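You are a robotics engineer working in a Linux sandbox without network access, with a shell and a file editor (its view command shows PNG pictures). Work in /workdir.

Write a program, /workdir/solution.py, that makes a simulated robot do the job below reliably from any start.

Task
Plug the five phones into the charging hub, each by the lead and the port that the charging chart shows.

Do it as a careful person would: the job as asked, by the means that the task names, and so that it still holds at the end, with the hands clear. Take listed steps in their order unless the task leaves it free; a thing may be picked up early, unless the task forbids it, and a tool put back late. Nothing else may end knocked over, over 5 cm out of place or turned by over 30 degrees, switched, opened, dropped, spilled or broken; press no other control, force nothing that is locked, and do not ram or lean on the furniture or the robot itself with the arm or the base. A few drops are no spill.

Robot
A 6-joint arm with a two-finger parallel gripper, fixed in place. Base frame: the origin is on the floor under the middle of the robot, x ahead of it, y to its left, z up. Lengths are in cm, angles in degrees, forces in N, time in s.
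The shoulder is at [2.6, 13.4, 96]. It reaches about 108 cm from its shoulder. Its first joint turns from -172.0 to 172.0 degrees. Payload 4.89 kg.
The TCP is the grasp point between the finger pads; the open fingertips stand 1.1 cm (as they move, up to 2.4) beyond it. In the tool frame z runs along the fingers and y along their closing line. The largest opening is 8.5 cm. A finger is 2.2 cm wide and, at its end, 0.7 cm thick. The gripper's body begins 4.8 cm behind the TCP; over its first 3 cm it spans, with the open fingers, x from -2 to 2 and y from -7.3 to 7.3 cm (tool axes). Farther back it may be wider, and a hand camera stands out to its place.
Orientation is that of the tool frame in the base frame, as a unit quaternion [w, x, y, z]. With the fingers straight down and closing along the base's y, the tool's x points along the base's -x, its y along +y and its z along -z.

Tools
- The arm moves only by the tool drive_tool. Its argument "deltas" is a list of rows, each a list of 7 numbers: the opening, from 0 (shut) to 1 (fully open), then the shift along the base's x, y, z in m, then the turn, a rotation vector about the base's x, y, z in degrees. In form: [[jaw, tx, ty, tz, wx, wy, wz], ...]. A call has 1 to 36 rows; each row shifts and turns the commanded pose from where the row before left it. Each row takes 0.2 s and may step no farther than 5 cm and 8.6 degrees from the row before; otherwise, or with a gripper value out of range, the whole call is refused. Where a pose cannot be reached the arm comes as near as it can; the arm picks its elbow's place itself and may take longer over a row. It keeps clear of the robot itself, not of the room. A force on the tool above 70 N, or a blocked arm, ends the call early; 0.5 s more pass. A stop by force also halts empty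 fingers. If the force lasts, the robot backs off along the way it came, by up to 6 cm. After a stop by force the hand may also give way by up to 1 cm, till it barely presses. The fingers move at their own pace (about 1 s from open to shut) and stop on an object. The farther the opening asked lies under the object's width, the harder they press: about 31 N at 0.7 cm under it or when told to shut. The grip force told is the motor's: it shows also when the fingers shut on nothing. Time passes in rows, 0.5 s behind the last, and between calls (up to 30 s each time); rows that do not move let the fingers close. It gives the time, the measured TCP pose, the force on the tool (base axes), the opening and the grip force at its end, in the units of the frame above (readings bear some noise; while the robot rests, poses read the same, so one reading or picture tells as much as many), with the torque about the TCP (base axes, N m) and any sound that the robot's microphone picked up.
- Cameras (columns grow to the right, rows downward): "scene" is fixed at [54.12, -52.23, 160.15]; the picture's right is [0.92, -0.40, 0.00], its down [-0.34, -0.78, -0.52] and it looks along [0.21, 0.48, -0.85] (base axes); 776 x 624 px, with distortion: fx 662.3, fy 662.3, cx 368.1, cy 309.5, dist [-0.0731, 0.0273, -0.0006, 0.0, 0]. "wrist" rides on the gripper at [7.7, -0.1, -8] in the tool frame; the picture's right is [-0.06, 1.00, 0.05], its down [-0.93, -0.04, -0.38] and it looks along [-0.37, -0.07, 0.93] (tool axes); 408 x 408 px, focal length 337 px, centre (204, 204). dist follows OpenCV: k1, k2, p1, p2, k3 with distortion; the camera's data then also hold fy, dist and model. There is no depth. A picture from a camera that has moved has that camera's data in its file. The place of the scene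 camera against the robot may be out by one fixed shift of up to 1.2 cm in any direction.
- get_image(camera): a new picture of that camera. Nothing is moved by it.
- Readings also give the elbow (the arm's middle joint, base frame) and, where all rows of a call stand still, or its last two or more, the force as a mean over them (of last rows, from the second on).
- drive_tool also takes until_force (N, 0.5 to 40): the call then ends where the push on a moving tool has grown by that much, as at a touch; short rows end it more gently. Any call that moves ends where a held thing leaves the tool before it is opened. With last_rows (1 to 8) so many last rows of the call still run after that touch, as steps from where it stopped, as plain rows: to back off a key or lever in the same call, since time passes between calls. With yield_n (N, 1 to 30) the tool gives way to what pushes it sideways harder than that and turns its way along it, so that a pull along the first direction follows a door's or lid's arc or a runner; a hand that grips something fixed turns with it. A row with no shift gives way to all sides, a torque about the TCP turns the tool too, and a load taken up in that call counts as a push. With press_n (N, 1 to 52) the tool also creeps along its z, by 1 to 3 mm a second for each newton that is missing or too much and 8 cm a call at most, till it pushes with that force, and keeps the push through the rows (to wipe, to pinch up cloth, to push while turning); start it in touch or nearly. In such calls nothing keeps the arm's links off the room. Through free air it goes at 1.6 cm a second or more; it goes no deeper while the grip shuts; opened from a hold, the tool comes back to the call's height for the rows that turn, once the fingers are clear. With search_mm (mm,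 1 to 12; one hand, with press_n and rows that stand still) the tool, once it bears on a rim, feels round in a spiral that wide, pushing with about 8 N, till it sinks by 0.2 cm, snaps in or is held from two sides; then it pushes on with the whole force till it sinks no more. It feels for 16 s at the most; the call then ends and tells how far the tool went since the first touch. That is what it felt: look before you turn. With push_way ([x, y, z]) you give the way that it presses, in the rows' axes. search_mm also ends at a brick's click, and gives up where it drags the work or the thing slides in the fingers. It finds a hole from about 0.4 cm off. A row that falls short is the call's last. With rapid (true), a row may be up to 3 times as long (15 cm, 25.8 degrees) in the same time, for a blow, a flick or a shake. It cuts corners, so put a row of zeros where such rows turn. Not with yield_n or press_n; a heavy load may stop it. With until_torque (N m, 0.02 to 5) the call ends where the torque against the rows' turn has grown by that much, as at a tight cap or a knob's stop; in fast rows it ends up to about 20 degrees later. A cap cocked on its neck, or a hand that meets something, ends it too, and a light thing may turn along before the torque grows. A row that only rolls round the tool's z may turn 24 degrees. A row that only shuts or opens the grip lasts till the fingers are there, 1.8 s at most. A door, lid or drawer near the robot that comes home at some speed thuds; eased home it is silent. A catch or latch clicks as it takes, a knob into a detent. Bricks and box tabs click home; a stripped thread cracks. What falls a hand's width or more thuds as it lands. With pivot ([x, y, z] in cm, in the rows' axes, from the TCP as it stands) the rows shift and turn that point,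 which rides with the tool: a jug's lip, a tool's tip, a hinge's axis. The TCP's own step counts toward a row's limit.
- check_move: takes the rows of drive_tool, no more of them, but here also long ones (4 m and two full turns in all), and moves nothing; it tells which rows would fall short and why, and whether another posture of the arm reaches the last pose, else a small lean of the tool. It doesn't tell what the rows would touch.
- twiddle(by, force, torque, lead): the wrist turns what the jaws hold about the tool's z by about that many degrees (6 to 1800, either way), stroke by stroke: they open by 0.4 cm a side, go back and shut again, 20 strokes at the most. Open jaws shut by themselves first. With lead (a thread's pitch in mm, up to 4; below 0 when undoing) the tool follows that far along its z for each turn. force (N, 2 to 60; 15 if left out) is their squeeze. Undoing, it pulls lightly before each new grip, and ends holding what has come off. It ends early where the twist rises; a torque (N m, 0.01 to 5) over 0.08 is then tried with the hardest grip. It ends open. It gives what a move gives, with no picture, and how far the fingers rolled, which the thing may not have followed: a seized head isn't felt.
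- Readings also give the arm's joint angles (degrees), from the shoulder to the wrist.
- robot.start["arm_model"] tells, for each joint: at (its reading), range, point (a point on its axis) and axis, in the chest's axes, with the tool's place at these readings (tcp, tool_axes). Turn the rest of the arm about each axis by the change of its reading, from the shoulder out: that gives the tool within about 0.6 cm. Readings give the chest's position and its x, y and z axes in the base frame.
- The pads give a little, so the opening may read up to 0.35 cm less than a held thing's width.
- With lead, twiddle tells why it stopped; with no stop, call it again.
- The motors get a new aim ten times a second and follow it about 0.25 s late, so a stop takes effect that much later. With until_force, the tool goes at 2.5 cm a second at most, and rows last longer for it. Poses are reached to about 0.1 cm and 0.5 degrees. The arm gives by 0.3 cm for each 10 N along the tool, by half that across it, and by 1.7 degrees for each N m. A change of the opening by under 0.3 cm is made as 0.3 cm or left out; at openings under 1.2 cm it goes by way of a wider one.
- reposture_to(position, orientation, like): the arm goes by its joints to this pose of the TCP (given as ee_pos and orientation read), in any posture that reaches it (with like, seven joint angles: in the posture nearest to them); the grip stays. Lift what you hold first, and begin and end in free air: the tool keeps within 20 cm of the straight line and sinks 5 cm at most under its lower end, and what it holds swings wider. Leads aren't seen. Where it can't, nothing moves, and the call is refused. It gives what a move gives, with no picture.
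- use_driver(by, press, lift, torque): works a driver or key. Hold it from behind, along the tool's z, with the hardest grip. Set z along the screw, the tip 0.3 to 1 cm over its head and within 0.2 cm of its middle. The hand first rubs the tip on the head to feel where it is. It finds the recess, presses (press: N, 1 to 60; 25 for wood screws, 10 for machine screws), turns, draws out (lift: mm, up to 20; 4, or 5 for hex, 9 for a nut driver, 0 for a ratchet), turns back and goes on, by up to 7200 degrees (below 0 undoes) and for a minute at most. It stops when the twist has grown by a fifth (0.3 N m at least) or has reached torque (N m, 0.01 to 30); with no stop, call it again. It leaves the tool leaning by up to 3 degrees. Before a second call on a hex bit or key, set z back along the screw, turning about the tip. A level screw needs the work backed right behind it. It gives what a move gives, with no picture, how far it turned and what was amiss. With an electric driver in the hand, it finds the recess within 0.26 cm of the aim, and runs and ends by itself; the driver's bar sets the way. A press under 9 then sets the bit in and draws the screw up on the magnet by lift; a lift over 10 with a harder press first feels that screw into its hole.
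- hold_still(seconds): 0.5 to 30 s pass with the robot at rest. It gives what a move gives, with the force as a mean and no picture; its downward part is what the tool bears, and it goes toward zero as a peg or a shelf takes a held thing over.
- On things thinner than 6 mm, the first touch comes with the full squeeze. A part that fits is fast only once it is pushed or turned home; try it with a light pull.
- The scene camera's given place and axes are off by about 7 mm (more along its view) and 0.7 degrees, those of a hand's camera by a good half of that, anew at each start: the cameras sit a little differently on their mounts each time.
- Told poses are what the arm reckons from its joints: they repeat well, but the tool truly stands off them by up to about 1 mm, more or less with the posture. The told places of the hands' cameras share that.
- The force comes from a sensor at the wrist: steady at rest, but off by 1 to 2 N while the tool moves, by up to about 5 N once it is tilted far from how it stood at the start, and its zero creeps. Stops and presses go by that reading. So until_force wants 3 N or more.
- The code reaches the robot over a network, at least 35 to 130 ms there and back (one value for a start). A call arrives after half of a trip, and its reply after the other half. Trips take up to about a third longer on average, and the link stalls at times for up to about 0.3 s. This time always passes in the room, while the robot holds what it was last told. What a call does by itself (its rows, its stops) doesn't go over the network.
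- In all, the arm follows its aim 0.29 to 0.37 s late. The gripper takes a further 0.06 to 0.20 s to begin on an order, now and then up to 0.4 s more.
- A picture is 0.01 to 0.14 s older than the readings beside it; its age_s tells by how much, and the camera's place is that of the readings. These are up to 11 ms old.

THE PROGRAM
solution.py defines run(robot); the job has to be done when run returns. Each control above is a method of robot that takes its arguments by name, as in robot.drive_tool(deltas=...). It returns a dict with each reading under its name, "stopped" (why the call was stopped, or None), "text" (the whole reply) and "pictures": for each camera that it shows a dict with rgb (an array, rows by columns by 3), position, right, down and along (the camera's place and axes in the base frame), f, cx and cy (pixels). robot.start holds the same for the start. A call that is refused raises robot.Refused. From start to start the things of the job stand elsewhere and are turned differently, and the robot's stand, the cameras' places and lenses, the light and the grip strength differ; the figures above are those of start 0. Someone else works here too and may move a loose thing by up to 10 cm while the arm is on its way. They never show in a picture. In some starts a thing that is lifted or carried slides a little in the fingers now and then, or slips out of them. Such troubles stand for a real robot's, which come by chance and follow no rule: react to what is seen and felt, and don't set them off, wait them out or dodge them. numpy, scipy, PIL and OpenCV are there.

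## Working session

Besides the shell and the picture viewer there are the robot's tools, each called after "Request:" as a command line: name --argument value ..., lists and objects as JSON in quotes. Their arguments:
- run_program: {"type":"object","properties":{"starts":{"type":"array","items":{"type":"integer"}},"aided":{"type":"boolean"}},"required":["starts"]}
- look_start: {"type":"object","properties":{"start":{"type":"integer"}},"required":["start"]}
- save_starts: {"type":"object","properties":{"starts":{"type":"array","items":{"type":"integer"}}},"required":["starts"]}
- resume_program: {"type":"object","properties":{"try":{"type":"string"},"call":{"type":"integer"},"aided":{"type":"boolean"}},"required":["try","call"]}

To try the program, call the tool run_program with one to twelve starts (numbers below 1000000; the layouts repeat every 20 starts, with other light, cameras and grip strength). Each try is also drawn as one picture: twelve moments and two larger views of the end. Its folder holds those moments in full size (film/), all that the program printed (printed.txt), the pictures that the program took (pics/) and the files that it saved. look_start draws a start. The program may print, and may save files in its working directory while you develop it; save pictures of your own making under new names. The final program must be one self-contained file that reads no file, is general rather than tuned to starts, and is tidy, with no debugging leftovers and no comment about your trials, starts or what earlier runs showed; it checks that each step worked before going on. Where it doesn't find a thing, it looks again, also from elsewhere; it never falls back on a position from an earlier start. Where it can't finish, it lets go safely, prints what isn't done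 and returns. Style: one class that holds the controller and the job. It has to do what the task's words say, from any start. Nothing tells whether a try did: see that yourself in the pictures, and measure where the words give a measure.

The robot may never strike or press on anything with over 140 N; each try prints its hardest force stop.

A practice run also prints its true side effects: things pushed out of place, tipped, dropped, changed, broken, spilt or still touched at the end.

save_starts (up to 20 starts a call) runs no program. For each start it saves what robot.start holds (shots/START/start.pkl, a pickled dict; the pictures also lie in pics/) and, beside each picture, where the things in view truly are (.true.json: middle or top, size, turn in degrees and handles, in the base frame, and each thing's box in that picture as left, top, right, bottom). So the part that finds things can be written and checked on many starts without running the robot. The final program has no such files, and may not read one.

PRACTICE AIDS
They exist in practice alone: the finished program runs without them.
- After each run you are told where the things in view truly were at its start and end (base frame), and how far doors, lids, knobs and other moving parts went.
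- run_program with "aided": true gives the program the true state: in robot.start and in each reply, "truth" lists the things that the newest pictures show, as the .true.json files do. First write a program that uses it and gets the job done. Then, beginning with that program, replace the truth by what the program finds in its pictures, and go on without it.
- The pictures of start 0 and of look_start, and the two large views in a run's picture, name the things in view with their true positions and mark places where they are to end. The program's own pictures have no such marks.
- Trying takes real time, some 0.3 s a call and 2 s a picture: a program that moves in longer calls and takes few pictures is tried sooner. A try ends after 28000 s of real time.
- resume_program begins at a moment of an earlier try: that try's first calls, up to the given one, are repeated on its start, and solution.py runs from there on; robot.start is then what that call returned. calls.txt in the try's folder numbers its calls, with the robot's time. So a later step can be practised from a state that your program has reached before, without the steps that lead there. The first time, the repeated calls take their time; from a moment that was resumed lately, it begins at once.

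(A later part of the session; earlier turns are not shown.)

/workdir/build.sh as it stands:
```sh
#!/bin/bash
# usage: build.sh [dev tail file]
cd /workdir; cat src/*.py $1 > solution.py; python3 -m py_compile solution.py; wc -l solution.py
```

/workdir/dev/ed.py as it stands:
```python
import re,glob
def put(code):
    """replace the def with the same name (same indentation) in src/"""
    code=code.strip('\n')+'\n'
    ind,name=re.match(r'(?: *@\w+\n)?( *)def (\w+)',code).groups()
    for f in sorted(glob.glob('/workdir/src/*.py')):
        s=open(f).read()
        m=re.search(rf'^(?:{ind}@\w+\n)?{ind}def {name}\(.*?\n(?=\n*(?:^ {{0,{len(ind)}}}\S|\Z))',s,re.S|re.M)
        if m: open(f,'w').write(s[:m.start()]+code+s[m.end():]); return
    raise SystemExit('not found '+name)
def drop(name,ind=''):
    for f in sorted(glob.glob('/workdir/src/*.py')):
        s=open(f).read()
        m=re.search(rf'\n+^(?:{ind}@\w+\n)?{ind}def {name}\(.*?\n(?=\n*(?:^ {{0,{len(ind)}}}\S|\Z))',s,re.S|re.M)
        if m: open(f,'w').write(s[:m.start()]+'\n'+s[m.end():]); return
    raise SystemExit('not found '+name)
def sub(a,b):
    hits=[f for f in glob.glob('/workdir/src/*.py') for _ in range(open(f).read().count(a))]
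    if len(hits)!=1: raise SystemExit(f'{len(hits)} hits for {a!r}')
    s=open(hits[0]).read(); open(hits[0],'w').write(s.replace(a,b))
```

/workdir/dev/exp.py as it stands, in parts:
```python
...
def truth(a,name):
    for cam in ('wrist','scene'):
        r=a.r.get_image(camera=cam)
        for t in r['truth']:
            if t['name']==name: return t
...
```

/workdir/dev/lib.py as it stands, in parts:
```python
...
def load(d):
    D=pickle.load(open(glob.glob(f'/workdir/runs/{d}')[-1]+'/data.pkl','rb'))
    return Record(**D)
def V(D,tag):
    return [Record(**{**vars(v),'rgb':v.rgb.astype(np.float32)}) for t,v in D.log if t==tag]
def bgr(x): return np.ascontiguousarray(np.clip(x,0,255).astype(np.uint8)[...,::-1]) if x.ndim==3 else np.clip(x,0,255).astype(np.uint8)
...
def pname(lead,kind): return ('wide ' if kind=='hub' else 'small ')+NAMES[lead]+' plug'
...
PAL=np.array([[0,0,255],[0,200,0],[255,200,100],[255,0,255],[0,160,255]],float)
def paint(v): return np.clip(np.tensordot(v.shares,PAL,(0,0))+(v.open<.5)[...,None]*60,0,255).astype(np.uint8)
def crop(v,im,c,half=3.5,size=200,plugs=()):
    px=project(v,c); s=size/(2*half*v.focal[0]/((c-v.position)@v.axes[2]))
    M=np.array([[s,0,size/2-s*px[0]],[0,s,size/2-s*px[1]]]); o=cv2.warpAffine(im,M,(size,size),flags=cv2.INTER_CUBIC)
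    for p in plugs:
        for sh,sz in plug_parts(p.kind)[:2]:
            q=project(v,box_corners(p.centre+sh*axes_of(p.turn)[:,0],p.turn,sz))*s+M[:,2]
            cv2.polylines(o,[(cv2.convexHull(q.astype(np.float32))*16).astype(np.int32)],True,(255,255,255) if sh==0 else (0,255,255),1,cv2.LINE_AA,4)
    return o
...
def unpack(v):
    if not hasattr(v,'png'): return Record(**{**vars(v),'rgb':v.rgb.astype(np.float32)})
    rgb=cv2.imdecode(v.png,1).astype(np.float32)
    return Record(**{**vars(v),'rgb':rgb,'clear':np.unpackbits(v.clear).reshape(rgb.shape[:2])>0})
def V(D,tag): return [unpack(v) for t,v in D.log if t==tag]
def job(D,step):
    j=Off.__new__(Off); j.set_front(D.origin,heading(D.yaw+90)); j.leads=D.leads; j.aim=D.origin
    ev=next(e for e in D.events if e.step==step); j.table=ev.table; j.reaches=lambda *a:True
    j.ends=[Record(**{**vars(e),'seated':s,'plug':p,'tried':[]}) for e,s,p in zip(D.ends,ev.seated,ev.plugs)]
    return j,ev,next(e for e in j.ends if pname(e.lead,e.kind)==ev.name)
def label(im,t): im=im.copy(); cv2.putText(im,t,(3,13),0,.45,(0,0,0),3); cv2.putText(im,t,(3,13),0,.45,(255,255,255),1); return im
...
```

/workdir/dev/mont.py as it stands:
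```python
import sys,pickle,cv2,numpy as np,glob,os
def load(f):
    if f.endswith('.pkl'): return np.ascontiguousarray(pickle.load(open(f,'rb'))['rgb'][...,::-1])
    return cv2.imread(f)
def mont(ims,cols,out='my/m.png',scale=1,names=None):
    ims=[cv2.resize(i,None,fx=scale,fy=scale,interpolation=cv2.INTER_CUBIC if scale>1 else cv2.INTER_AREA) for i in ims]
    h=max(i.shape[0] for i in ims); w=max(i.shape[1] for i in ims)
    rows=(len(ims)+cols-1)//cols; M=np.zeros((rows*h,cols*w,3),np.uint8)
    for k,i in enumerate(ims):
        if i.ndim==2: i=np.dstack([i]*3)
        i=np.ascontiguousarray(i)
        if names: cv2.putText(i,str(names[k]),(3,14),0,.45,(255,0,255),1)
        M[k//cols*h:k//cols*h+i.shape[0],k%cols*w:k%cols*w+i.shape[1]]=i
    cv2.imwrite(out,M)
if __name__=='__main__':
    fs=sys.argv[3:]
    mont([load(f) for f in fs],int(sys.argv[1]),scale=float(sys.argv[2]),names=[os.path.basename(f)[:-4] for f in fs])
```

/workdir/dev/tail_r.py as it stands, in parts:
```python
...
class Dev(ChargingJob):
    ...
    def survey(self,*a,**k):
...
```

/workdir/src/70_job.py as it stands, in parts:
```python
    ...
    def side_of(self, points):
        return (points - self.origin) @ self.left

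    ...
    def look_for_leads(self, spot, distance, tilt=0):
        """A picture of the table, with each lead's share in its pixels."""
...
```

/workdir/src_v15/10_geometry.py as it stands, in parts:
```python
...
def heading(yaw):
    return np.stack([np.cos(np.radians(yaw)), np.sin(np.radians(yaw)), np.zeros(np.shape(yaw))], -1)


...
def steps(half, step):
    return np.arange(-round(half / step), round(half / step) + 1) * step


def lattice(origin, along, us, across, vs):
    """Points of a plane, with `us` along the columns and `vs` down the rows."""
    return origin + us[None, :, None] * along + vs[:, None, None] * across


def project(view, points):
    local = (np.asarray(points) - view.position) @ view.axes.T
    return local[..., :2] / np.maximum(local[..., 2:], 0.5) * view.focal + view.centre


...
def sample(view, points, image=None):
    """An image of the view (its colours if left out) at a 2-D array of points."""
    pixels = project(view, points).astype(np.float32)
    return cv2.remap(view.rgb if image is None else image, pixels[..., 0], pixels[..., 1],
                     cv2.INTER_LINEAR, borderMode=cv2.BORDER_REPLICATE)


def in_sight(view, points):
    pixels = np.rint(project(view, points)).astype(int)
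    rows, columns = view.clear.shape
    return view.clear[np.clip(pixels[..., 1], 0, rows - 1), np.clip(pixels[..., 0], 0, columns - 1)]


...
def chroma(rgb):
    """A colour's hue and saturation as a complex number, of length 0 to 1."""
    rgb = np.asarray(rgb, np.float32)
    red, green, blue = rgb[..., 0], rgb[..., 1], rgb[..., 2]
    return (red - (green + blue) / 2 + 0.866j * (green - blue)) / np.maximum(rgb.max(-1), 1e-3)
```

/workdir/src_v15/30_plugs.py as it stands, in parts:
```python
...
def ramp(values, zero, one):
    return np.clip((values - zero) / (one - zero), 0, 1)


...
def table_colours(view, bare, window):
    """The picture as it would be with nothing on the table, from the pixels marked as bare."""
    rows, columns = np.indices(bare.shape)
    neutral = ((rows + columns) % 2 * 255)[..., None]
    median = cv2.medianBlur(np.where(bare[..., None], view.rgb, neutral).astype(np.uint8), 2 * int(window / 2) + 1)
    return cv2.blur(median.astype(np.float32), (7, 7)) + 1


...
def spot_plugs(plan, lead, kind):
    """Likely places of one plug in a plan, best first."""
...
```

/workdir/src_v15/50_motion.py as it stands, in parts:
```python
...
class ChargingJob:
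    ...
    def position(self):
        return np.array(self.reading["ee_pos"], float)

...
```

Request:
resume_program --try "026_start4017" --call 829 --aided true

```text
start 4017: the program ran to its end; ended at 1248 s after 60 calls; force stops 0; side effects: charge lead orange a was dropped, not set down; picture: runs/033_start4017/film.png
truly, at the start (base frame, cm): red lead middle [66.9, -1.0, 73.9]; wide red plug middle [78.0, 1.9, 74.2], turned -121.0 degrees; small red plug middle [79.9, -4.3, 74.1], turned -69.0 degrees; green lead middle [72.5, 6.5, 74.1]; wide green plug middle [78.2, 15.4, 74.2], turned -74.0 degrees; small green plug middle [86.9, 12.1, 74.1], turned -66.0 degrees; grey lead middle [60.6, -21.9, 73.9]; wide grey plug middle [66.4, -10.4, 74.2], turned -2.0 degrees; small grey plug middle [70.2, -16.6, 74.3], turned -86.0 degrees; black lead middle [72.2, -15.5, 74.0]; wide black plug middle [82.1, -6.7, 74.2], turned -63.0 degrees; small black plug middle [85.0, -12.6, 74.1], turned -63.0 degrees; orange lead middle [70.3, 32.3, 73.9]; wide orange plug middle [80.7, 25.3, 74.2], turned -148.0 degrees; charger middle [68.7, -42.9, 74.6], turned -127.0 degrees
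truly, at the end (base frame, cm): red lead middle [77.8, 3.1, 75.5]; wide red plug middle [89.0, 14.2, 77.9], turned -87.0 degrees; small red plug middle [89.6, -6.6, 78.3], turned -89.0 degrees; green lead middle [77.9, 19.6, 75.6]; wide green plug middle [89.1, 10.7, 77.9], turned -88.0 degrees; small green plug middle [88.0, 30.3, 78.3], turned -89.0 degrees; grey lead middle [81.1, -9.6, 75.6]; wide grey plug middle [89.3, 7.2, 77.9], turned -87.0 degrees; small grey plug middle [90.4, -25.0, 78.4], turned -88.0 degrees; black lead middle [78.5, 11.6, 75.4]; wide black plug middle [89.4, 3.7, 77.9], turned -87.0 degrees; small black plug middle [88.4, 21.1, 78.3], turned -88.0 degrees; orange lead middle [69.7, -8.0, 74.7]; wide orange plug middle [69.2, 11.3, 74.4], turned -4.0 degrees; small orange plug middle [85.1, -15.9, 78.3], turned -89.0 degrees; yellow phone middle [97.8, 21.5, 78.3], turned -88.0 degrees
[90.0, 90.0, 90.0, 90.0, 90.0, 85.1, 85.1, 85.1, 85.1, 85.1, 85.1, 85.1, 85.1, 85.1, 85.1, 85.1, 85.1, 85.1, 85.1, 85.1, 85.1, 85.1, 85.1, 85.1, 85.1, 85.1, 85.1, 85.1, 85.1, 85.1]
```

```bash
cd /workdir && ./build.sh && cat src/30_plugs.py; ls dev
```

```text
1414 solution.py


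# ---------------------------------------------------------------- leads and plugs

def ramp(values, zero, one):
    return np.clip((values - zero) / (one - zero), 0, 1)


def tone_of(colour):
    return "vivid" if abs(chroma(colour)) > 0.3 else "dark" if max(colour) < 0.42 else "pale"


def table_colours(view, bare, window):
    """The picture as it would be with nothing on the table, from the pixels marked as bare."""
    rows, columns = np.indices(bare.shape)
    neutral = ((rows + columns) % 2 * 255)[..., None]
    median = cv2.medianBlur(np.where(bare[..., None], view.rgb, neutral).astype(np.uint8), 2 * int(window / 2) + 1)
    return cv2.blur(median.astype(np.float32), (7, 7)) + 1


def lead_shares(view, leads, scale):
    """For each lead, how much it covers of each pixel that has the table behind it."""
    smooth = cv2.GaussianBlur(view.rgb, (0, 0), 0.7) + 1
    ratio = smooth / table_colours(view, view.open, min(8 * scale, 200))
    plain = view.open & (np.abs(chroma(ratio)) < 0.05) & (ratio.max(-1) > 0.7)
    ratio = smooth / table_colours(view, plain, min(5 * scale, 200))
    tint, light, wanted = chroma(ratio), ratio.mean(-1), chroma(leads)
    off = np.abs(np.angle(tint[..., None] * wanted.conj(), deg=True))
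    off += [360 * (tone_of(colour) != "vivid") for colour in leads]
    strong, shares = ramp(np.abs(tint), 0.14, 0.5), []
    for index, colour in enumerate(leads):
        if tone_of(colour) == "vivid":
            shares.append(strong * (off.argmin(-1) == index) * (off[..., index] < 40))
        elif tone_of(colour) == "dark":
            shares.append(ramp(light, 0.74, 0.38) * ramp(strong, 0.6, 0.25))
        else:
            cool = np.abs(tint) * np.cos(np.radians(off[..., index]))
            shares.append(ramp(cool, 0.02, 0.08) * ramp(strong, 0.6, 0.25) * ramp(light, 0.62, 0.8))
    return (np.array(shares) * view.open).astype(np.float32)


def plug_parts(kind):
    """(place along the plug's axis, size) of its body, its metal tip and its cord's sleeve."""
    body, tip = BODIES[kind], TIPS[kind]
    return [(0.0, body), ((body[0] + tip[0]) / 2, tip), (-(body[0] + SLEEVE[0]) / 2, SLEEVE)]


def outside_plug(plug, points):
    """How far points lie outside a plug, by the largest excess along one of its axes."""
    local = (points - plug.centre) @ axes_of(plug.turn)
    return np.min([(np.abs(local - [shift, 0, 0]) - size / 2).max(-1) for shift, size in plug_parts(plug.kind)], axis=0)


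def box_corners(centre, turn, size):
    return centre + np.array(list(itertools.product((-0.5, 0.5), repeat=3))) * size @ axes_of(turn).T


def plug_mask(view, plugs, margin):
    """The pixels that some plugs cover."""
    mask = np.zeros(view.clear.shape, np.uint8)
    for plug in plugs:
        for shift, size in plug_parts(plug.kind):
            corners = box_corners(plug.centre + shift * axes_of(plug.turn)[:, 0], plug.turn, size + 2 * margin)
            cv2.fillConvexPoly(mask, cv2.convexHull(np.rint(project(view, corners)).astype(np.int32)), 1)
    return mask > 0


def plug_points(plug):
    """Points all over a plug's upper side."""
    points = [[shift + x, y, size[2] / 2] for shift, size in plug_parts(plug.kind)
              for x in np.linspace(-0.5, 0.5, 7) * size[0] for y in np.linspace(-0.5, 0.5, 5) * size[1]]
    return plug.centre + np.array(points) @ axes_of(plug.turn).T


@functools.lru_cache(None)
def plug_pattern(kind, yaw, step):
    """Weights that answer to a plug seen from above, with its cord behind and none in front."""
    points = lattice(np.zeros(3), heading(0), steps(3.3, step), heading(90), steps(3.3, step))
    along, across = points @ heading(yaw), np.abs(points @ heading(yaw + 90))
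    length, width, _ = BODIES[kind] / 2

    def band(first, last, half):
        return ramp(np.maximum(np.maximum(first - along, along - last), across - half), step / 2, -step / 2)

    body, tail = band(-length, length, width), band(-length - 1.3, -length, 0.25)
    ring = band(-length - 0.55, length, width + 0.55) * (1 - band(-length - 0.1, 9, width + 0.1)) * (across > 0.5)
    nose = band(length + TIPS[kind][0], length + 1.8, 0.4) + 0.3 * band(length + 0.1, length + 0.6, width)
    return sum(weight * part / part.sum()
               for weight, part in ((0.8, body), (0.2, tail), (-0.8, ring), (-0.2, nose))).astype(np.float32)


def plan_of(views, middle, half_x, half_y, step=0.15):
    """The leads' shares on the level of `middle`, mostly from the views that look straight down."""
    points = lattice(middle, heading(0), steps(half_x, step), heading(90), steps(half_y, step))
    total, weights = 0.0, 1e-6
    for view in views:
        sight, pixels = points - view.position, project(view, points).astype(np.float32)
        steep = (sight[..., 2] ** 2 / (sight ** 2).sum(-1)) ** 4
        total += steep * np.array([cv2.remap(share, pixels, None, cv2.INTER_LINEAR) for share in view.shares])
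        weights += steep * cv2.remap(view.open.astype(np.float32), pixels, None, cv2.INTER_LINEAR)
    return Record(points=points, step=step, shares=(total / weights).astype(np.float32))


def cord_behind(plan, plug):
    """The arc along which a thin cord of the plug's colour leaves its back, and how clearly (0 to 1)."""
    lengths = np.arange(1, 19) * 0.3
    yaws = np.radians(plug.turn[0] + steps(20, 4)[:, None, None] + steps(18, 2)[None, :, None] * lengths)
    backward = -np.stack([np.cos(yaws), np.sin(yaws)], -1)
    start = plug.centre - (BODIES[plug.kind][0] / 2 + SLEEVE[0]) * heading(plug.turn[0]) - plan.points[0, 0]
    arcs, aside = start[:2] + 0.3 * np.cumsum(backward, axis=2), 0.6 * backward[..., ::-1] * [1, -1]
    on, left, right = (ndimage.map_coordinates(plan.shares[plug.lead], np.moveaxis(line, -1, 0)[::-1] / plan.step, order=1)
                       for line in (arcs, arcs + aside, arcs - aside))
    ridges = on - np.maximum(left, right)
    clearness = ramp(ridges, 0.05, 0.35).mean(-1)
    best = np.unravel_index((clearness + 0.5 * on.mean(-1)).argmax(), clearness.shape)
    return plan.points[0, 0] + np.pad(arcs[best], ((0, 0), (0, 1))), clearness[best]


def best_pairing(choices):
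    """One plug from each list, so that no two overlap and their scores add up highest."""
    def worth(plugs):
        plugs = [plug for plug in plugs if plug]
        overlap = sum((outside_plug(one, plug_points(other) * [1, 1, 0] + one.centre[2] * UP) < -0.1).mean()
                      for one, other in itertools.permutations(plugs, 2))
        return sum(plug.score - 0.55 for plug in plugs) - 3 * overlap
    return max(itertools.product(*[plugs[:6] + [None] for plugs in choices]), key=worth)


def spot_plugs(plan, lead, kind):
    """Likely places of one plug in a plan, best first."""
    shares, margin, found = plan.shares[lead], round(3.3 / plan.step), []
    padded, yaws = np.pad(shares, margin), np.arange(-180, 180, 7.5)
    blobs, _ = ndimage.label(cv2.GaussianBlur(shares, (0, 0), 0.5 / plan.step) > 0.38)
    for rows, columns in ndimage.find_objects(blobs):
        window = padded[rows.start:rows.stop + 2 * margin, columns.start:columns.stop + 2 * margin]
        scores = np.array([cv2.matchTemplate(window, plug_pattern(kind, yaw, plan.step), cv2.TM_CCORR) for yaw in yaws])
        tops = (scores > 0.35) & (scores >= ndimage.maximum_filter(scores, 11, mode=("wrap", "nearest", "nearest")))
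        for index, row, column in sorted(np.argwhere(tops), key=lambda at: -scores[tuple(at)])[:8]:
            plug = Record(lead=lead, kind=kind, centre=plan.points[rows, columns][row, column],
                          turn=np.array([yaws[index], 0, 0]))
            plug.cord, clearness = cord_behind(plan, plug)
            plug.score = scores[index, row, column] + 0.3 * clearness
            found.append(plug)
    return sorted(found, key=lambda plug: -plug.score)


def outline_edges(view, plug, box, reach):
    """Rows (corner, next corner, pixel x, pixel y) for edges seen near the outline of the plug's body."""
    corners = project(view, box)
    scale = view.focal[0] / ((plug.centre - view.position) @ view.axes[2])
    ring = cv2.convexHull(corners.astype(np.float32), returnPoints=False)[:, 0]
    offsets, edges, tried = steps(reach, 0.025), [], 0
    for first, second in zip(ring, np.roll(ring, -1)):
        side = corners[second] - corners[first]
        count = int(np.linalg.norm(side) / scale / 0.2)
        if not count:
            continue
        outward = np.array([side[1], -side[0]]) / np.linalg.norm(side)
        outward *= np.sign(outward @ (corners[first] - corners.mean(0)))
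        pixels = lattice(corners[first], outward * scale, offsets, side, (np.arange(count) + 0.5) / count)
        across = cv2.remap(view.shares[plug.lead], pixels.astype(np.float32), None, cv2.INTER_LINEAR)
        drop = ndimage.gaussian_filter1d(-across, 2.5, order=1, mode="nearest") * 6.3
        best = (drop * np.exp(-0.7 * (offsets / reach) ** 2)).argmax(1)
        known = cv2.remap(view.open.astype(np.uint8), pixels.astype(np.float32), None, cv2.INTER_NEAREST).all(1)
        edges += [(first, second, *pixels[row, at]) for row, at in enumerate(best) if known[row] and drop[row, at] > 0.2]
        tried += known.sum()
    return np.array(edges).reshape(-1, 4), tried


def fit_plug(views, plug, top_only):
    """The plug moved so that its outline lies on the edges seen; `support` tells how much of it does.

    Of a pale plug only the top stands out, for its shaded sides look like its shadow.
    """
    start, values = np.concatenate([plug.centre, plug.turn, [0.0]]), np.zeros(7)

    def box_at(pose):
        corners = box_corners(pose[:3], pose[3:6], BODIES[plug.kind] + 2 * pose[6])
        return corners[1::2] if top_only else corners

    def misses(change):
        box, result = box_at(start + change), []
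        for view, (edges, _) in zip(views, seen):
            corners = project(view, box)
            first = corners[edges[:, 0].astype(int)]
            side, offset = corners[edges[:, 1].astype(int)] - first, edges[:, 2:] - first
            scale = view.focal[0] / ((plug.centre - view.position) @ view.axes[2])
            result.append((side[:, 0] * offset[:, 1] - side[:, 1] * offset[:, 0])
                          / (np.linalg.norm(side, axis=1) + 1e-6) / scale)
        return np.concatenate(result + [change * [0.02, 0.02, 0.05, 0.001, 0.006, 0.008, 0.3]])

    def soft(squares):
        weights = np.where(np.arange(len(squares)) < len(squares) - 7, 1 / (1 + squares), 1.0)
        return np.array([np.where(weights < 1, np.log1p(squares), squares), weights, 0 * squares])

    for reach in (0.45, 0.3, 0.2):
        seen = [outline_edges(view, plug, box_at(start + values), reach) for view in views]
        fit = least_squares(misses, values, loss=soft, f_scale=0.2 * reach, max_nfev=15,
                            x_scale=[0.1, 0.1, 0.1, 4, 4, 4, 0.05])
        values = fit.x
    support = (np.abs(fit.fun[:-7]) < 0.08).sum() / max(1, sum(tried for _, tried in seen))
    return Record(**{**vars(plug), "centre": (start + values)[:3], "turn": (start + values)[3:6],
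                     "swell": values[6], "support": support})
b1.py
ba0.py
ba1.py
base.py
brief.py
cal0.pkl
collect.py
ed.py
ev.py
exp.py
hand.pkl
hv.py
lib.py
mkresume.py
mont.py
mv.py
sv.py
t1.py
t2.py
t3.py
t4.py
t5.py
t6.py
t7.py
t8.py
tail.py
tail_r.py
```

```bash
cd /workdir && cat > /tmp/a.py <<'E'
import sys; sys.path.insert(0,'/workdir/dev')
from lib import *
D=load('026_start4003'); print(np.array(D.leads))
j,ev,end=job(D,121); ims=[]
for st,ks in ((2,None),(13,None)):
    j.q=V(D,f'survey{st}'); vs=[j.look_for_leads(D.origin,38) for _ in range(5)]
    vs=sorted(vs,key=lambda v:v.position[1])[:2]
    for v in vs: ims+=[bgr(v.rgb)[::-1,::-1],paint(v)[::-1,::-1]]
mont(ims,4,scale=.8)
E
python3 /tmp/a.py
```

```text
[[0.74 0.29 0.26]
 [0.3  0.64 0.38]
 [0.62 0.64 0.68]
 [0.23 0.22 0.22]
 [0.93 0.53 0.26]]
```

View /workdir/my/m.png

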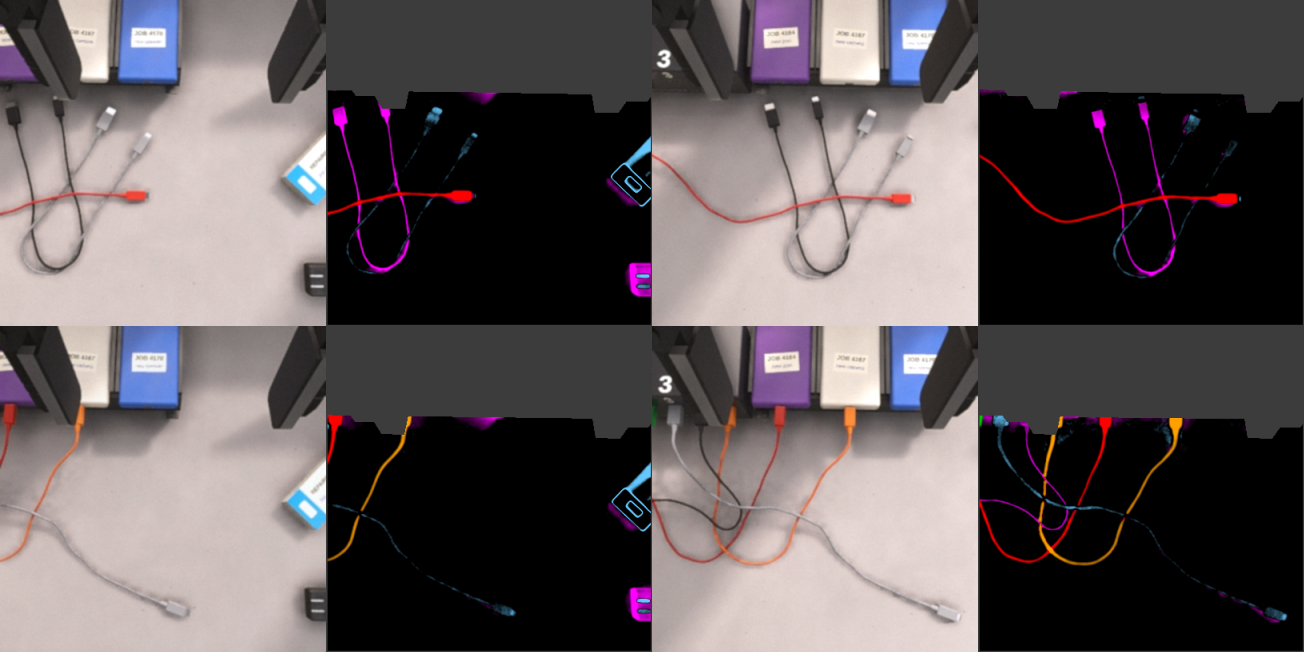

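```bash
cd /workdir && grep -n "def chroma" -A6 src/*.py && cat > dev/t9.py <<'E'
from lib import *
import os
def stats(run):
    D=load(run); rows=[]
    for t,v in D.log:
        if not t.startswith(('survey','close')): continue
        for name in('wide grey plug','small grey plug'):
            tr=v.truth.get(name)
            if not tr or tr['centre'][2]>D.table+1.2: continue
            u=unpack(v); c=np.array(tr['centre'])+.4*UP; px=project(u,c)
            if not in_sight(u,c) or px.min()<30 or px.max()>378: continue
            sm=Record(**{**vars(u),'rgb':cv2.GaussianBlur(u.rgb,(0,0),.7)+1})
            top=np.median(sample(sm,lattice(c,heading(tr['yaw']+90),steps(.6,.1),heading(tr['yaw']),steps(.25,.1))).reshape(-1,3),0)
            ar=sample(sm,lattice(c,heading(0),steps(3,.15),heading(90),steps(3,.15))).reshape(-1,3); tab=np.median(ar,0)
            w=chroma(D.leads[2]); w/=abs(w); k=chroma(top/tab)/w; n=(chroma(ar/tab)/w).real
            rows.append((k.real,k.imag,(top/tab).mean(),1.48*np.median(abs(n)),tab.mean(),*(tab/tab.mean())))
    r=np.array(rows); return '%-14s n%3d cool %.3f %.3f %.3f perp %.3f light %.2f %.2f noise %.3f tab %d'%(run,len(r),*np.percentile(r[:,0],[10,50,90]),np.median(r[:,1]),*np.percentile(r[:,2],[10,90]),np.median(r[:,3]),np.median(r[:,4]))+str(np.median(r[:,5:],0))
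if __name__=='__main__':
    from multiprocessing import Pool
    runs=[os.path.basename(d) for p in('015','023','026') for d in sorted(glob.glob(f'/workdir/runs/{p}_*'))]
    print('\n'.join(sorted(Pool(4).map(stats,runs),key=lambda s:s[31:36])))
E
nproc; python3 dev/t9.py
```

```text
src/10_geometry.py:93:def chroma(rgb):
src/10_geometry.py-94-    """A colour's hue and saturation as a complex number, of length 0 to 1."""
src/10_geometry.py-95-    rgb = np.asarray(rgb, np.float32)
src/10_geometry.py-96-    red, green, blue = rgb[..., 0], rgb[..., 1], rgb[..., 2]
src/10_geometry.py-97-    return (red - (green + blue) / 2 + 0.866j * (green - blue)) / np.maximum(rgb.max(-1), 1e-3)
2multiprocessing.pool.RemoteTraceback: 
"""
Traceback (most recent call last):
  File "/workdir/dev/t9.py", line 17, in stats
    r=np.array(rows); return '%-14s n%3d cool %.3f %.3f %.3f perp %.3f light %.2f %.2f noise %.3f tab %d'%(run,len(r),*np.percentile(r[:,0],[10,50,90]),np.median(r[:,1]),*np.percentile(r[:,2],[10,90]),np.median(r[:,3]),np.median(r[:,4]))+str(np.median(r[:,5:],0))
                                                                                                                                     ~^^^^^
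IndexError: too many indices for array: array is 1-dimensional, but 2 were indexed
"""

The above exception was the direct cause of the following exception:

Traceback (most recent call last):
  File "/workdir/dev/t9.py", line 21, in <module>
    print('\n'.join(sorted(Pool(4).map(stats,runs),key=lambda s:s[31:36])))
                           ~~~~~~~~~~~^^^^^^^^^^^^
IndexError: too many indices for array: array is 1-dimensional, but 2 were indexed
```

```bash
cd /workdir && sed -i 's/r=np.array(rows); return/r=np.array(rows or [[0]*8]); return/; s/Pool(4)/Pool(2)/' dev/t9.py && python3 dev/t9.py
```

```text
023_start115   n  1 cool 0.000 0.000 0.000 perp 0.000 light 0.00 0.00 noise 0.000 tab 0[0. 0. 0.]
026_start4003  n122 cool 0.022 0.044 0.071 perp -0.014 light 0.90 1.10 noise 0.022 tab 161[1.06 0.98 0.97]
023_start3003  n 69 cool 0.036 0.062 0.089 perp -0.004 light 0.82 1.14 noise 0.046 tab 153[1.02 0.99 0.99]
026_start5012  n 34 cool 0.063 0.069 0.079 perp -0.005 light 1.01 1.18 noise 0.016 tab 166[1.08 1.   0.92]
015_start29    n 44 cool 0.058 0.073 0.114 perp 0.029 light 0.86 1.17 noise 0.030 tab 217[1.01 1.01 0.99]
026_start4018  n 50 cool 0.065 0.073 0.084 perp 0.020 light 0.96 1.17 noise 0.018 tab 206[1.03 1.04 0.93]
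015_start34    n 50 cool 0.058 0.076 0.080 perp -0.025 light 0.84 0.94 noise 0.007 tab 179[1.13 0.94 0.93]
023_start117   n 55 cool 0.069 0.083 0.092 perp -0.004 light 0.94 1.00 noise 0.025 tab 159[1.02 1.03 0.95]
023_start111   n 37 cool 0.078 0.084 0.097 perp 0.030 light 0.79 0.88 noise 0.012 tab 199[1.04 1.05 0.91]
015_start19    n 49 cool 0.081 0.085 0.092 perp 0.016 light 0.77 0.86 noise 0.008 tab 139[1.09 1.02 0.89]
023_start116   n 65 cool 0.069 0.086 0.103 perp 0.003 light 0.86 1.02 noise 0.026 tab 157[0.98 1.03 0.99]
023_start107   n 54 cool 0.070 0.087 0.102 perp 0.017 light 0.87 1.08 noise 0.091 tab 97[1.08 1.04 0.89]
015_start26    n 44 cool 0.065 0.088 0.131 perp 0.041 light 0.83 1.01 noise 0.042 tab 188[1.14 0.98 0.88]
026_start4002  n 35 cool 0.081 0.089 0.095 perp -0.006 light 0.97 1.04 noise 0.014 tab 161[1.02 0.99 0.99]
015_start23    n 52 cool 0.070 0.090 0.102 perp 0.005 light 1.00 1.29 noise 0.031 tab 103[0.97 1.04 0.99]
023_start5000  n 52 cool 0.065 0.090 0.097 perp 0.018 light 0.96 1.03 noise 0.011 tab 166[1.02 1.01 0.96]
026_start4004  n 35 cool 0.076 0.090 0.096 perp -0.002 light 0.91 0.96 noise 0.013 tab 165[0.98 1.03 0.99]
023_start4012  n 42 cool 0.072 0.091 0.101 perp 0.015 light 0.91 1.09 noise 0.019 tab 165[0.99 1.01 1.01]
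026_start215   n 44 cool 0.084 0.091 0.131 perp 0.004 light 0.76 0.99 noise 0.049 tab 134[1.06 1.01 0.93]
015_start13    n 36 cool 0.084 0.094 0.100 perp 0.005 light 0.99 1.09 noise 0.016 tab 114[1.04 1.04 0.92]
015_start18    n 45 cool 0.082 0.094 0.100 perp 0.004 light 0.99 1.15 noise 0.015 tab 147[1.07 0.98 0.96]
015_start12    n 37 cool 0.086 0.095 0.105 perp -0.005 light 0.93 1.08 noise 0.019 tab 176[0.99 1.03 0.98]
026_start4014  n 59 cool 0.070 0.097 0.116 perp 0.016 light 0.89 0.94 noise 0.020 tab 182[1.15 0.98 0.87]
023_start105   n 71 cool 0.069 0.100 0.113 perp 0.034 light 0.78 0.85 noise 0.016 tab 206[1.09 1.04 0.87]
023_start2002  n 69 cool 0.088 0.100 0.111 perp -0.010 light 0.90 0.98 noise 0.021 tab 151[1.   1.03 0.97]
026_start4000  n 53 cool 0.097 0.103 0.109 perp 0.015 light 1.05 1.10 noise 0.014 tab 137[1.05 1.04 0.91]
026_start4008  n 63 cool 0.086 0.103 0.109 perp 0.003 light 0.94 1.00 noise 0.012 tab 176[1.01 1.01 0.98]
015_start21    n 50 cool 0.087 0.109 0.115 perp 0.024 light 0.88 0.96 noise 0.007 tab 152[1.01 1.06 0.92]
026_start4007  n 37 cool 0.092 0.109 0.146 perp 0.035 light 0.83 1.17 noise 0.120 tab 90[1.07 1.05 0.88]
023_start110   n 49 cool 0.101 0.110 0.126 perp 0.015 light 0.89 0.97 noise 0.017 tab 174[1.09 1.   0.91]
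015_start22    n 72 cool 0.103 0.111 0.116 perp 0.033 light 0.88 0.96 noise 0.016 tab 197[1.05 1.05 0.9 ]
026_start4019  n 43 cool 0.088 0.112 0.119 perp 0.021 light 0.83 0.96 noise 0.013 tab 155[1.01 1.05 0.94]
015_start24    n 88 cool 0.102 0.114 0.127 perp 0.001 light 1.01 1.08 noise 0.018 tab 167[1.04 1.01 0.94]
015_start20    n 79 cool 0.061 0.115 0.128 perp -0.003 light 0.92 1.01 noise 0.011 tab 125[1.16 0.98 0.86]
023_start108   n 49 cool 0.113 0.117 0.119 perp -0.010 light 0.83 0.89 noise 0.008 tab 175[1.03 0.98 0.99]
026_start4017  n 56 cool 0.112 0.123 0.129 perp 0.004 light 0.88 0.93 noise 0.008 tab 183[0.98 1.05 0.97]
```

```bash
cd /workdir && cat > /tmp/a.py <<'E'
import sys; sys.path.insert(0,'/workdir/dev')
from lib import *
def maps(v,D,scale):
    smooth=cv2.GaussianBlur(v.rgb,(0,0),.7)+1
    ratio=smooth/table_colours(v,v.open,min(8*scale,200)); plain=v.open&(np.abs(chroma(ratio))<.05)&(ratio.max(-1)>.7)
    ratio=smooth/table_colours(v,plain,min(5*scale,200)); w=chroma(D.leads[2]); w/=abs(w)
    return (chroma(ratio)/w),ratio.mean(-1)
rows=[[],[],[],[]]
for run,tag,name in (('026_start4003','survey2','small'),('026_start4003','survey2','wide'),('026_start4003','survey13','small'),('026_start4003','close31','wide'),('026_start4003','close121','wide'),('023_start3003','survey1','small'),('015_start29','survey1','small')):
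    D=load(run); j,ev,end=job(D,D.events[0].step); vs=V(D,tag); vs=[v for v in vs if name+' grey plug' in v.truth]
    c=np.array(vs[0].truth[name+' grey plug']['centre']); v=min(vs,key=lambda v:np.linalg.norm((v.position-c)[:2])); j.q=[v]; d=38 if 'sur' in tag else 22.5; j.look_for_leads(c,d)
    k,l=maps(v,D,v.focal[0]/d)
    for r,im in zip(rows,(bgr(v.rgb),bgr(128+k.real*2500),bgr(128+k.imag*2500),bgr(128+(l-1)*300))): r.append(crop(v,im,c,4,180))
mont(sum(rows,[]),len(rows[0]))
E
python3 /tmp/a.py
```

```text
(no output)
```

View /workdir/my/m.png

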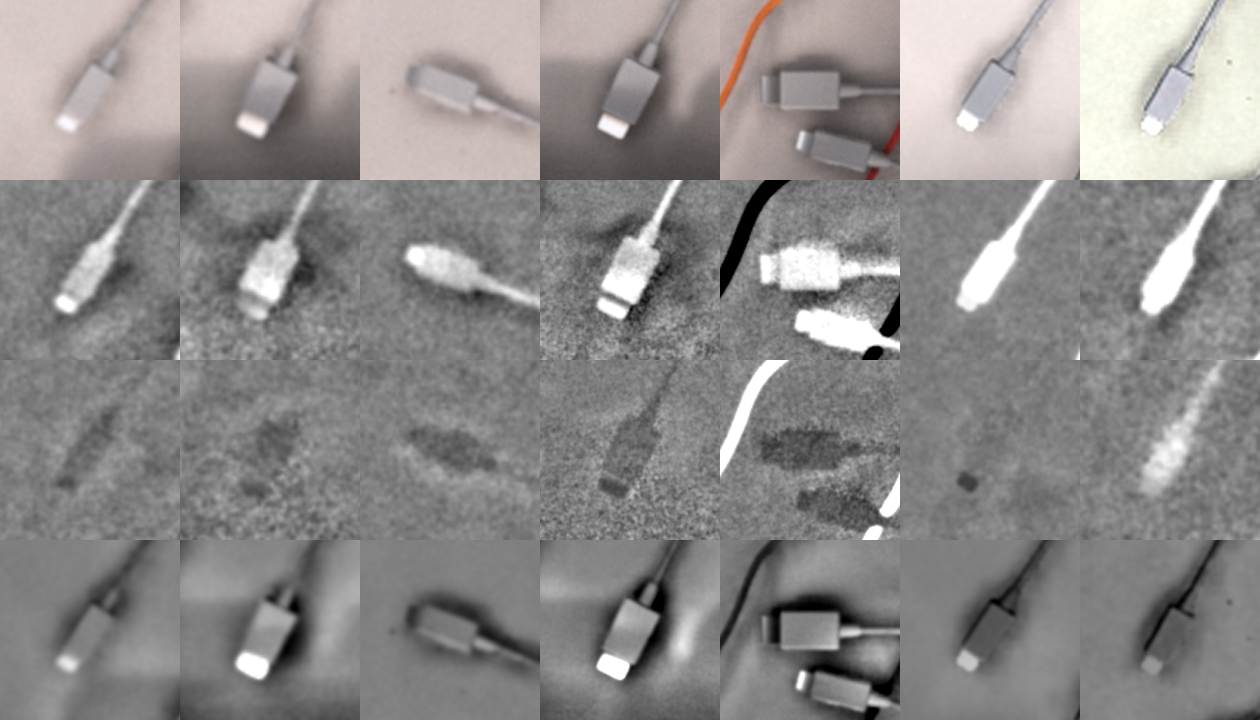

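```bash
cd /workdir && cp -r src src_v26 && cat > /tmp/e.py <<'E'
import sys; sys.path.insert(0,'/workdir/dev')
from ed import *
sub('''            cool = np.abs(tint) * np.cos(np.radians(off[..., index]))
            shares.append(ramp(cool, 0.02, 0.08) * ramp(strong, 0.6, 0.25) * ramp(light, 0.62, 0.8))
''','''            cool = np.abs(tint) * np.cos(np.radians(off[..., index]))
            pale = ramp(strong, 0.6, 0.25) * ramp(light, 0.62, 0.8)
            level = ndimage.maximum_filter(cv2.GaussianBlur(cool * pale, (0, 0), 0.2 * scale), round(3 * scale))
            shares.append(ramp(cool / np.clip(level, FLOOR, 0.08), 0.25, 1) * pale)
''')
E
python3 /tmp/e.py; cat > dev/t10.py <<'E'
import lib
from lib import *
import os
FL=[float(x) for x in sys.argv[1].split(',')]
def one(run):
    D=load(run); out=[]
    evs={e.step//10:e for e in D.events[::-1] if not(e.seated[4] and e.seated[5])}; sts=sorted(evs)
    if '115' in run: return []
    for st in (sts if '003' in run else sorted({sts[0],sts[len(sts)//2],sts[-1]})):
        j,ev,_=job(D,evs[st].step); vs=V(D,f'survey{st}'); tr={}
        for v in vs: tr.update(v.truth)
        for fl in FL:
            lib.FLOOR=fl; j.q=list(vs); j.survey()
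            for e in j.ends[4:6]:
                t=tr.get(pname(e.lead,e.kind))
                if e.seated or not t: continue
                both=[np.array(tr[k]['centre']) for k in tr if 'grey plug' in k]
                c=spot_plugs(j.plan,2,e.kind); good=max([p.score for p in c if np.linalg.norm((p.centre-t['centre'])[:2])<1],default=0)
                bad=max([p.score for p in c if min(np.linalg.norm(p.centre-b) for b in both)>2.5 and abs(j.side_of(p.centre)+3)<38],default=0)
                out.append((run,st,e.kind,fl,good,bad,e.plug is not None and np.linalg.norm((e.plug.centre-t['centre'])[:2])<1))
    return out
if __name__=='__main__':
    from multiprocessing import Pool
    runs=[os.path.basename(d) for p in(sys.argv[2:] or('015','023','026')) for d in sorted(glob.glob(f'/workdir/runs/{p}_*'))]
    R=sum(Pool(2).map(one,runs,1),[]); pickle.dump(R,open('/tmp/t10.pkl','wb'))
    for fl in FL:
        r=[x for x in R if x[3]==fl]; print(fl,len(r),'ok',sum(x[6] for x in r),'good',np.percentile([x[4] for x in r],[0,2,5,10,50]),'bad',np.percentile([x[5] for x in r],[50,90,95,98,100]))
        for x in [x for x in r if not x[6]][:12]: print('   ',x[0],x[1],x[2],'%.2f %.2f'%x[4:6])
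E
time python3 dev/t10.py .08,.05,.03
```

```text
0.08 205 ok 184 good [0.   0.   0.   0.62 1.11] bad [0.   0.38 0.47 0.58 0.79]
    026_start4003 1 hub 0.00 0.00
    026_start4003 1 phone 0.00 0.00
    026_start4003 2 hub 0.00 0.39
    026_start4003 2 phone 0.00 0.43
    026_start4003 3 hub 0.00 0.00
    026_start4003 3 phone 0.00 0.40
    026_start4003 4 hub 0.00 0.00
    026_start4003 4 phone 0.00 0.00
    026_start4003 5 hub 0.00 0.00
    026_start4003 5 phone 0.00 0.00
    026_start4003 6 hub 0.00 0.00
    026_start4003 6 phone 0.00 0.00
0.05 205 ok 194 good [0.   0.03 0.7  0.76 1.11] bad [0.   0.57 0.69 0.76 0.79]
    026_start4003 2 hub 0.42 0.49
    026_start4003 2 phone 0.00 0.55
    026_start4003 3 hub 0.71 0.47
    026_start4003 3 phone 0.52 0.43
    026_start4003 6 hub 0.00 0.50
    026_start4003 7 hub 0.00 0.45
    026_start4003 8 hub 0.00 0.00
    026_start4003 9 hub 0.00 0.48
    026_start4003 10 phone 0.67 0.44
    026_start4003 11 hub 0.57 0.43
    026_start4003 11 phone 0.83 0.44
0.03 205 ok 198 good [0.   0.61 0.76 0.86 1.11] bad [0.39 0.69 0.73 0.77 0.8 ]
    026_start4003 6 hub 0.00 0.51
    026_start4003 7 hub 0.00 0.48
    026_start4003 8 hub 0.00 0.40
    026_start4003 9 hub 0.00 0.50
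    026_start4003 10 phone 0.67 0.45
    026_start4003 11 hub 0.60 0.38
    026_start4003 11 phone 0.84 0.44
real	2m57.362s
user	5m44.641s
sys	0m2.461s
```

```bash
cd /workdir && cat > /tmp/a.py <<'E'
import sys; sys.path.insert(0,'/workdir/dev')
import lib
from lib import *
R=pickle.load(open('/tmp/t10.pkl','rb'))
r=sorted([x for x in R if x[3]==.03],key=lambda x:x[4]-x[5])
for x in r[:22]: print(x[0],x[1],x[2],'%.2f %.2f'%x[4:6],x[6])
ims=[]; lib.FLOOR=.03
for run,st in [('026_start4003',2),('026_start4003',7),('026_start4003',11)]+[(x[0],x[1]) for x in r if '4003' not in x[0]][:1]:
    D=load(run); j,ev,_=job(D,next(e.step for e in D.events if e.step//10==st)); j.q=V(D,f'survey{st}'); j.survey()
    from sv import top
    p=np.clip(np.tensordot(j.plan.shares,PAL,(0,0)),0,255).astype(np.uint8).transpose(1,0,2)[::-1,::-1]
    ims+=[label(top(D,st),f'{run} {st}'),p[40:300]]
mont(ims,2)
E
python3 /tmp/a.py
```

```text
026_start4003 6 hub 0.00 0.51 False
026_start4003 9 hub 0.00 0.50 False
026_start4003 7 hub 0.00 0.48 False
026_start4003 8 hub 0.00 0.40 False
023_start111 5 phone 0.91 0.72 True
023_start111 1 phone 0.87 0.67 True
026_start4007 3 phone 0.79 0.58 True
026_start4003 11 hub 0.60 0.38 False
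026_start4003 10 phone 0.67 0.45 False
023_start105 1 phone 0.86 0.62 True
026_start4014 6 hub 0.97 0.72 True
015_start29 1 phone 1.02 0.75 True
026_start4003 2 hub 0.77 0.49 True
026_start215 10 phone 1.08 0.80 True
015_start26 1 phone 1.05 0.76 True
026_start4007 1 phone 0.84 0.54 True
015_start23 4 phone 1.06 0.76 True
026_start4003 2 phone 0.88 0.56 True
015_start24 12 phone 1.13 0.79 True
023_start111 5 hub 1.04 0.70 True
026_start4003 3 hub 0.83 0.49 True
026_start4003 1 hub 0.83 0.48 True
```

View /workdir/my/m.png

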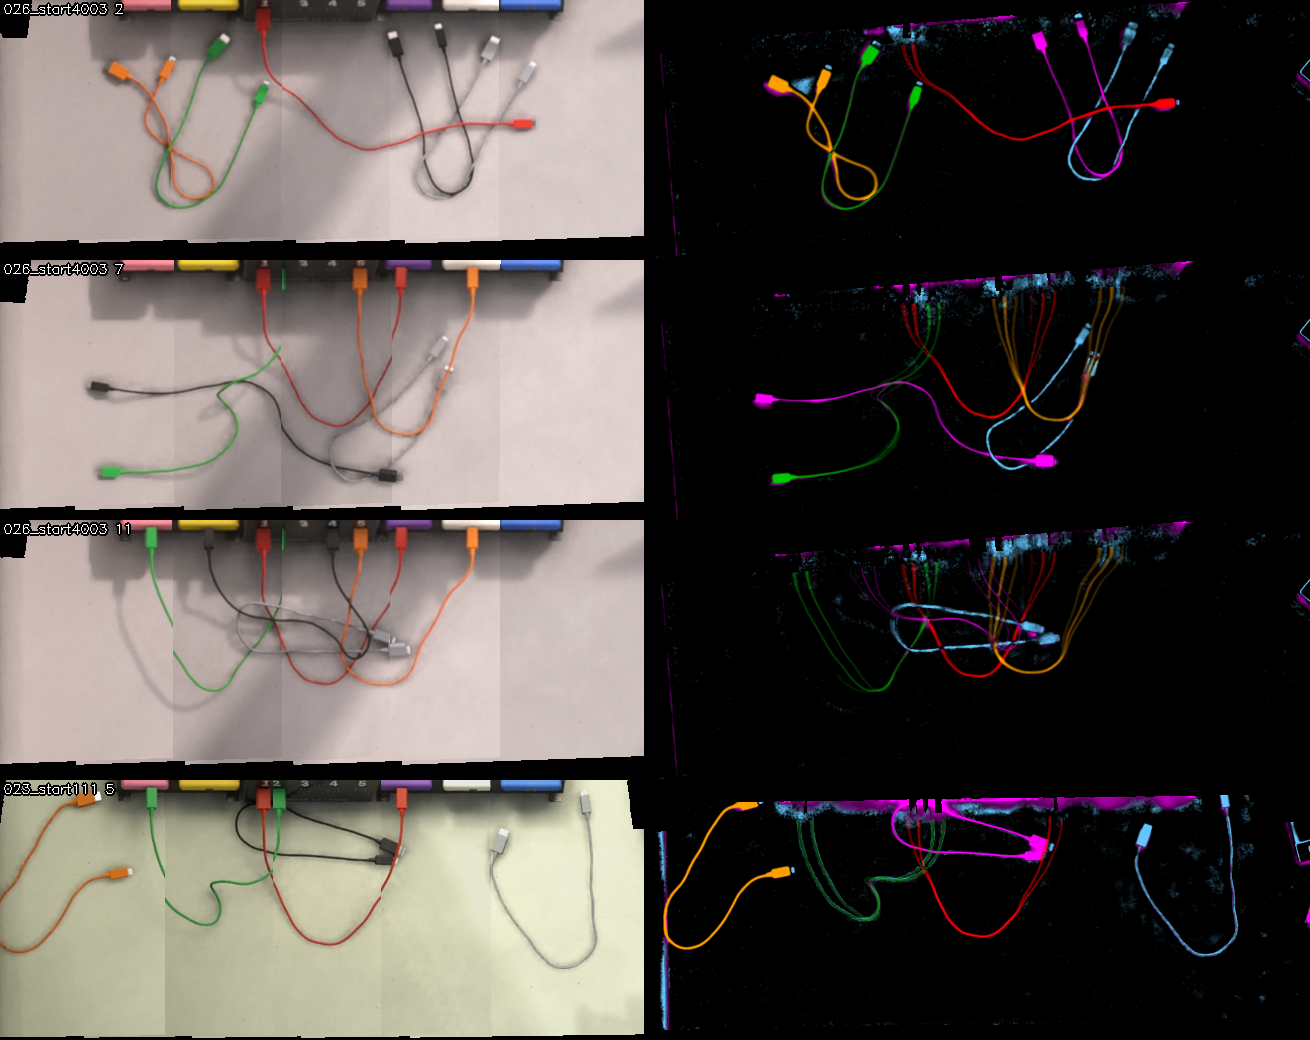

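```bash
cd /workdir && cat > /tmp/e.py <<'E'
import sys; sys.path.insert(0,'/workdir/dev')
from ed import *
sub("np.clip(level, FLOOR, 0.08)","np.clip(level, FLOOR / smooth.mean(-1), 0.08)")
E
python3 /tmp/e.py; grep -n FLOOR src/*.py; time python3 dev/t10.py 5,3.5,2.5
```

```text
src/30_plugs.py:40:            shares.append(ramp(cool / np.clip(level, FLOOR / smooth.mean(-1), 0.08), 0.25, 1) * pale)
5.0 205 ok 198 good [0.   0.59 0.76 0.87 1.11] bad [0.   0.6  0.71 0.76 0.79]
    026_start4003 6 hub 0.00 0.45
    026_start4003 7 hub 0.00 0.00
    026_start4003 8 hub 0.00 0.00
    026_start4003 9 hub 0.00 0.00
    026_start4003 10 phone 0.67 0.37
    026_start4003 11 hub 0.58 0.00
    026_start4003 11 phone 0.84 0.40
3.5 205 ok 198 good [0.   0.61 0.76 0.87 1.11] bad [0.   0.68 0.72 0.77 0.79]
    026_start4003 6 hub 0.00 0.52
    026_start4003 7 hub 0.00 0.45
    026_start4003 8 hub 0.00 0.00
    026_start4003 9 hub 0.00 0.48
    026_start4003 10 phone 0.67 0.46
    026_start4003 11 hub 0.60 0.41
    026_start4003 11 phone 0.83 0.44
2.5 205 ok 198 good [0.   0.61 0.76 0.87 1.11] bad [0.42 0.69 0.73 0.77 0.81]
    026_start4003 6 hub 0.00 0.51
    026_start4003 7 hub 0.00 0.47
    026_start4003 8 hub 0.00 0.00
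    026_start4003 9 hub 0.00 0.49
    026_start4003 10 phone 0.67 0.47
    026_start4003 11 hub 0.61 0.40
    026_start4003 11 phone 0.84 0.44
real	3m35.761s
user	6m56.905s
sys	0m3.354s
```

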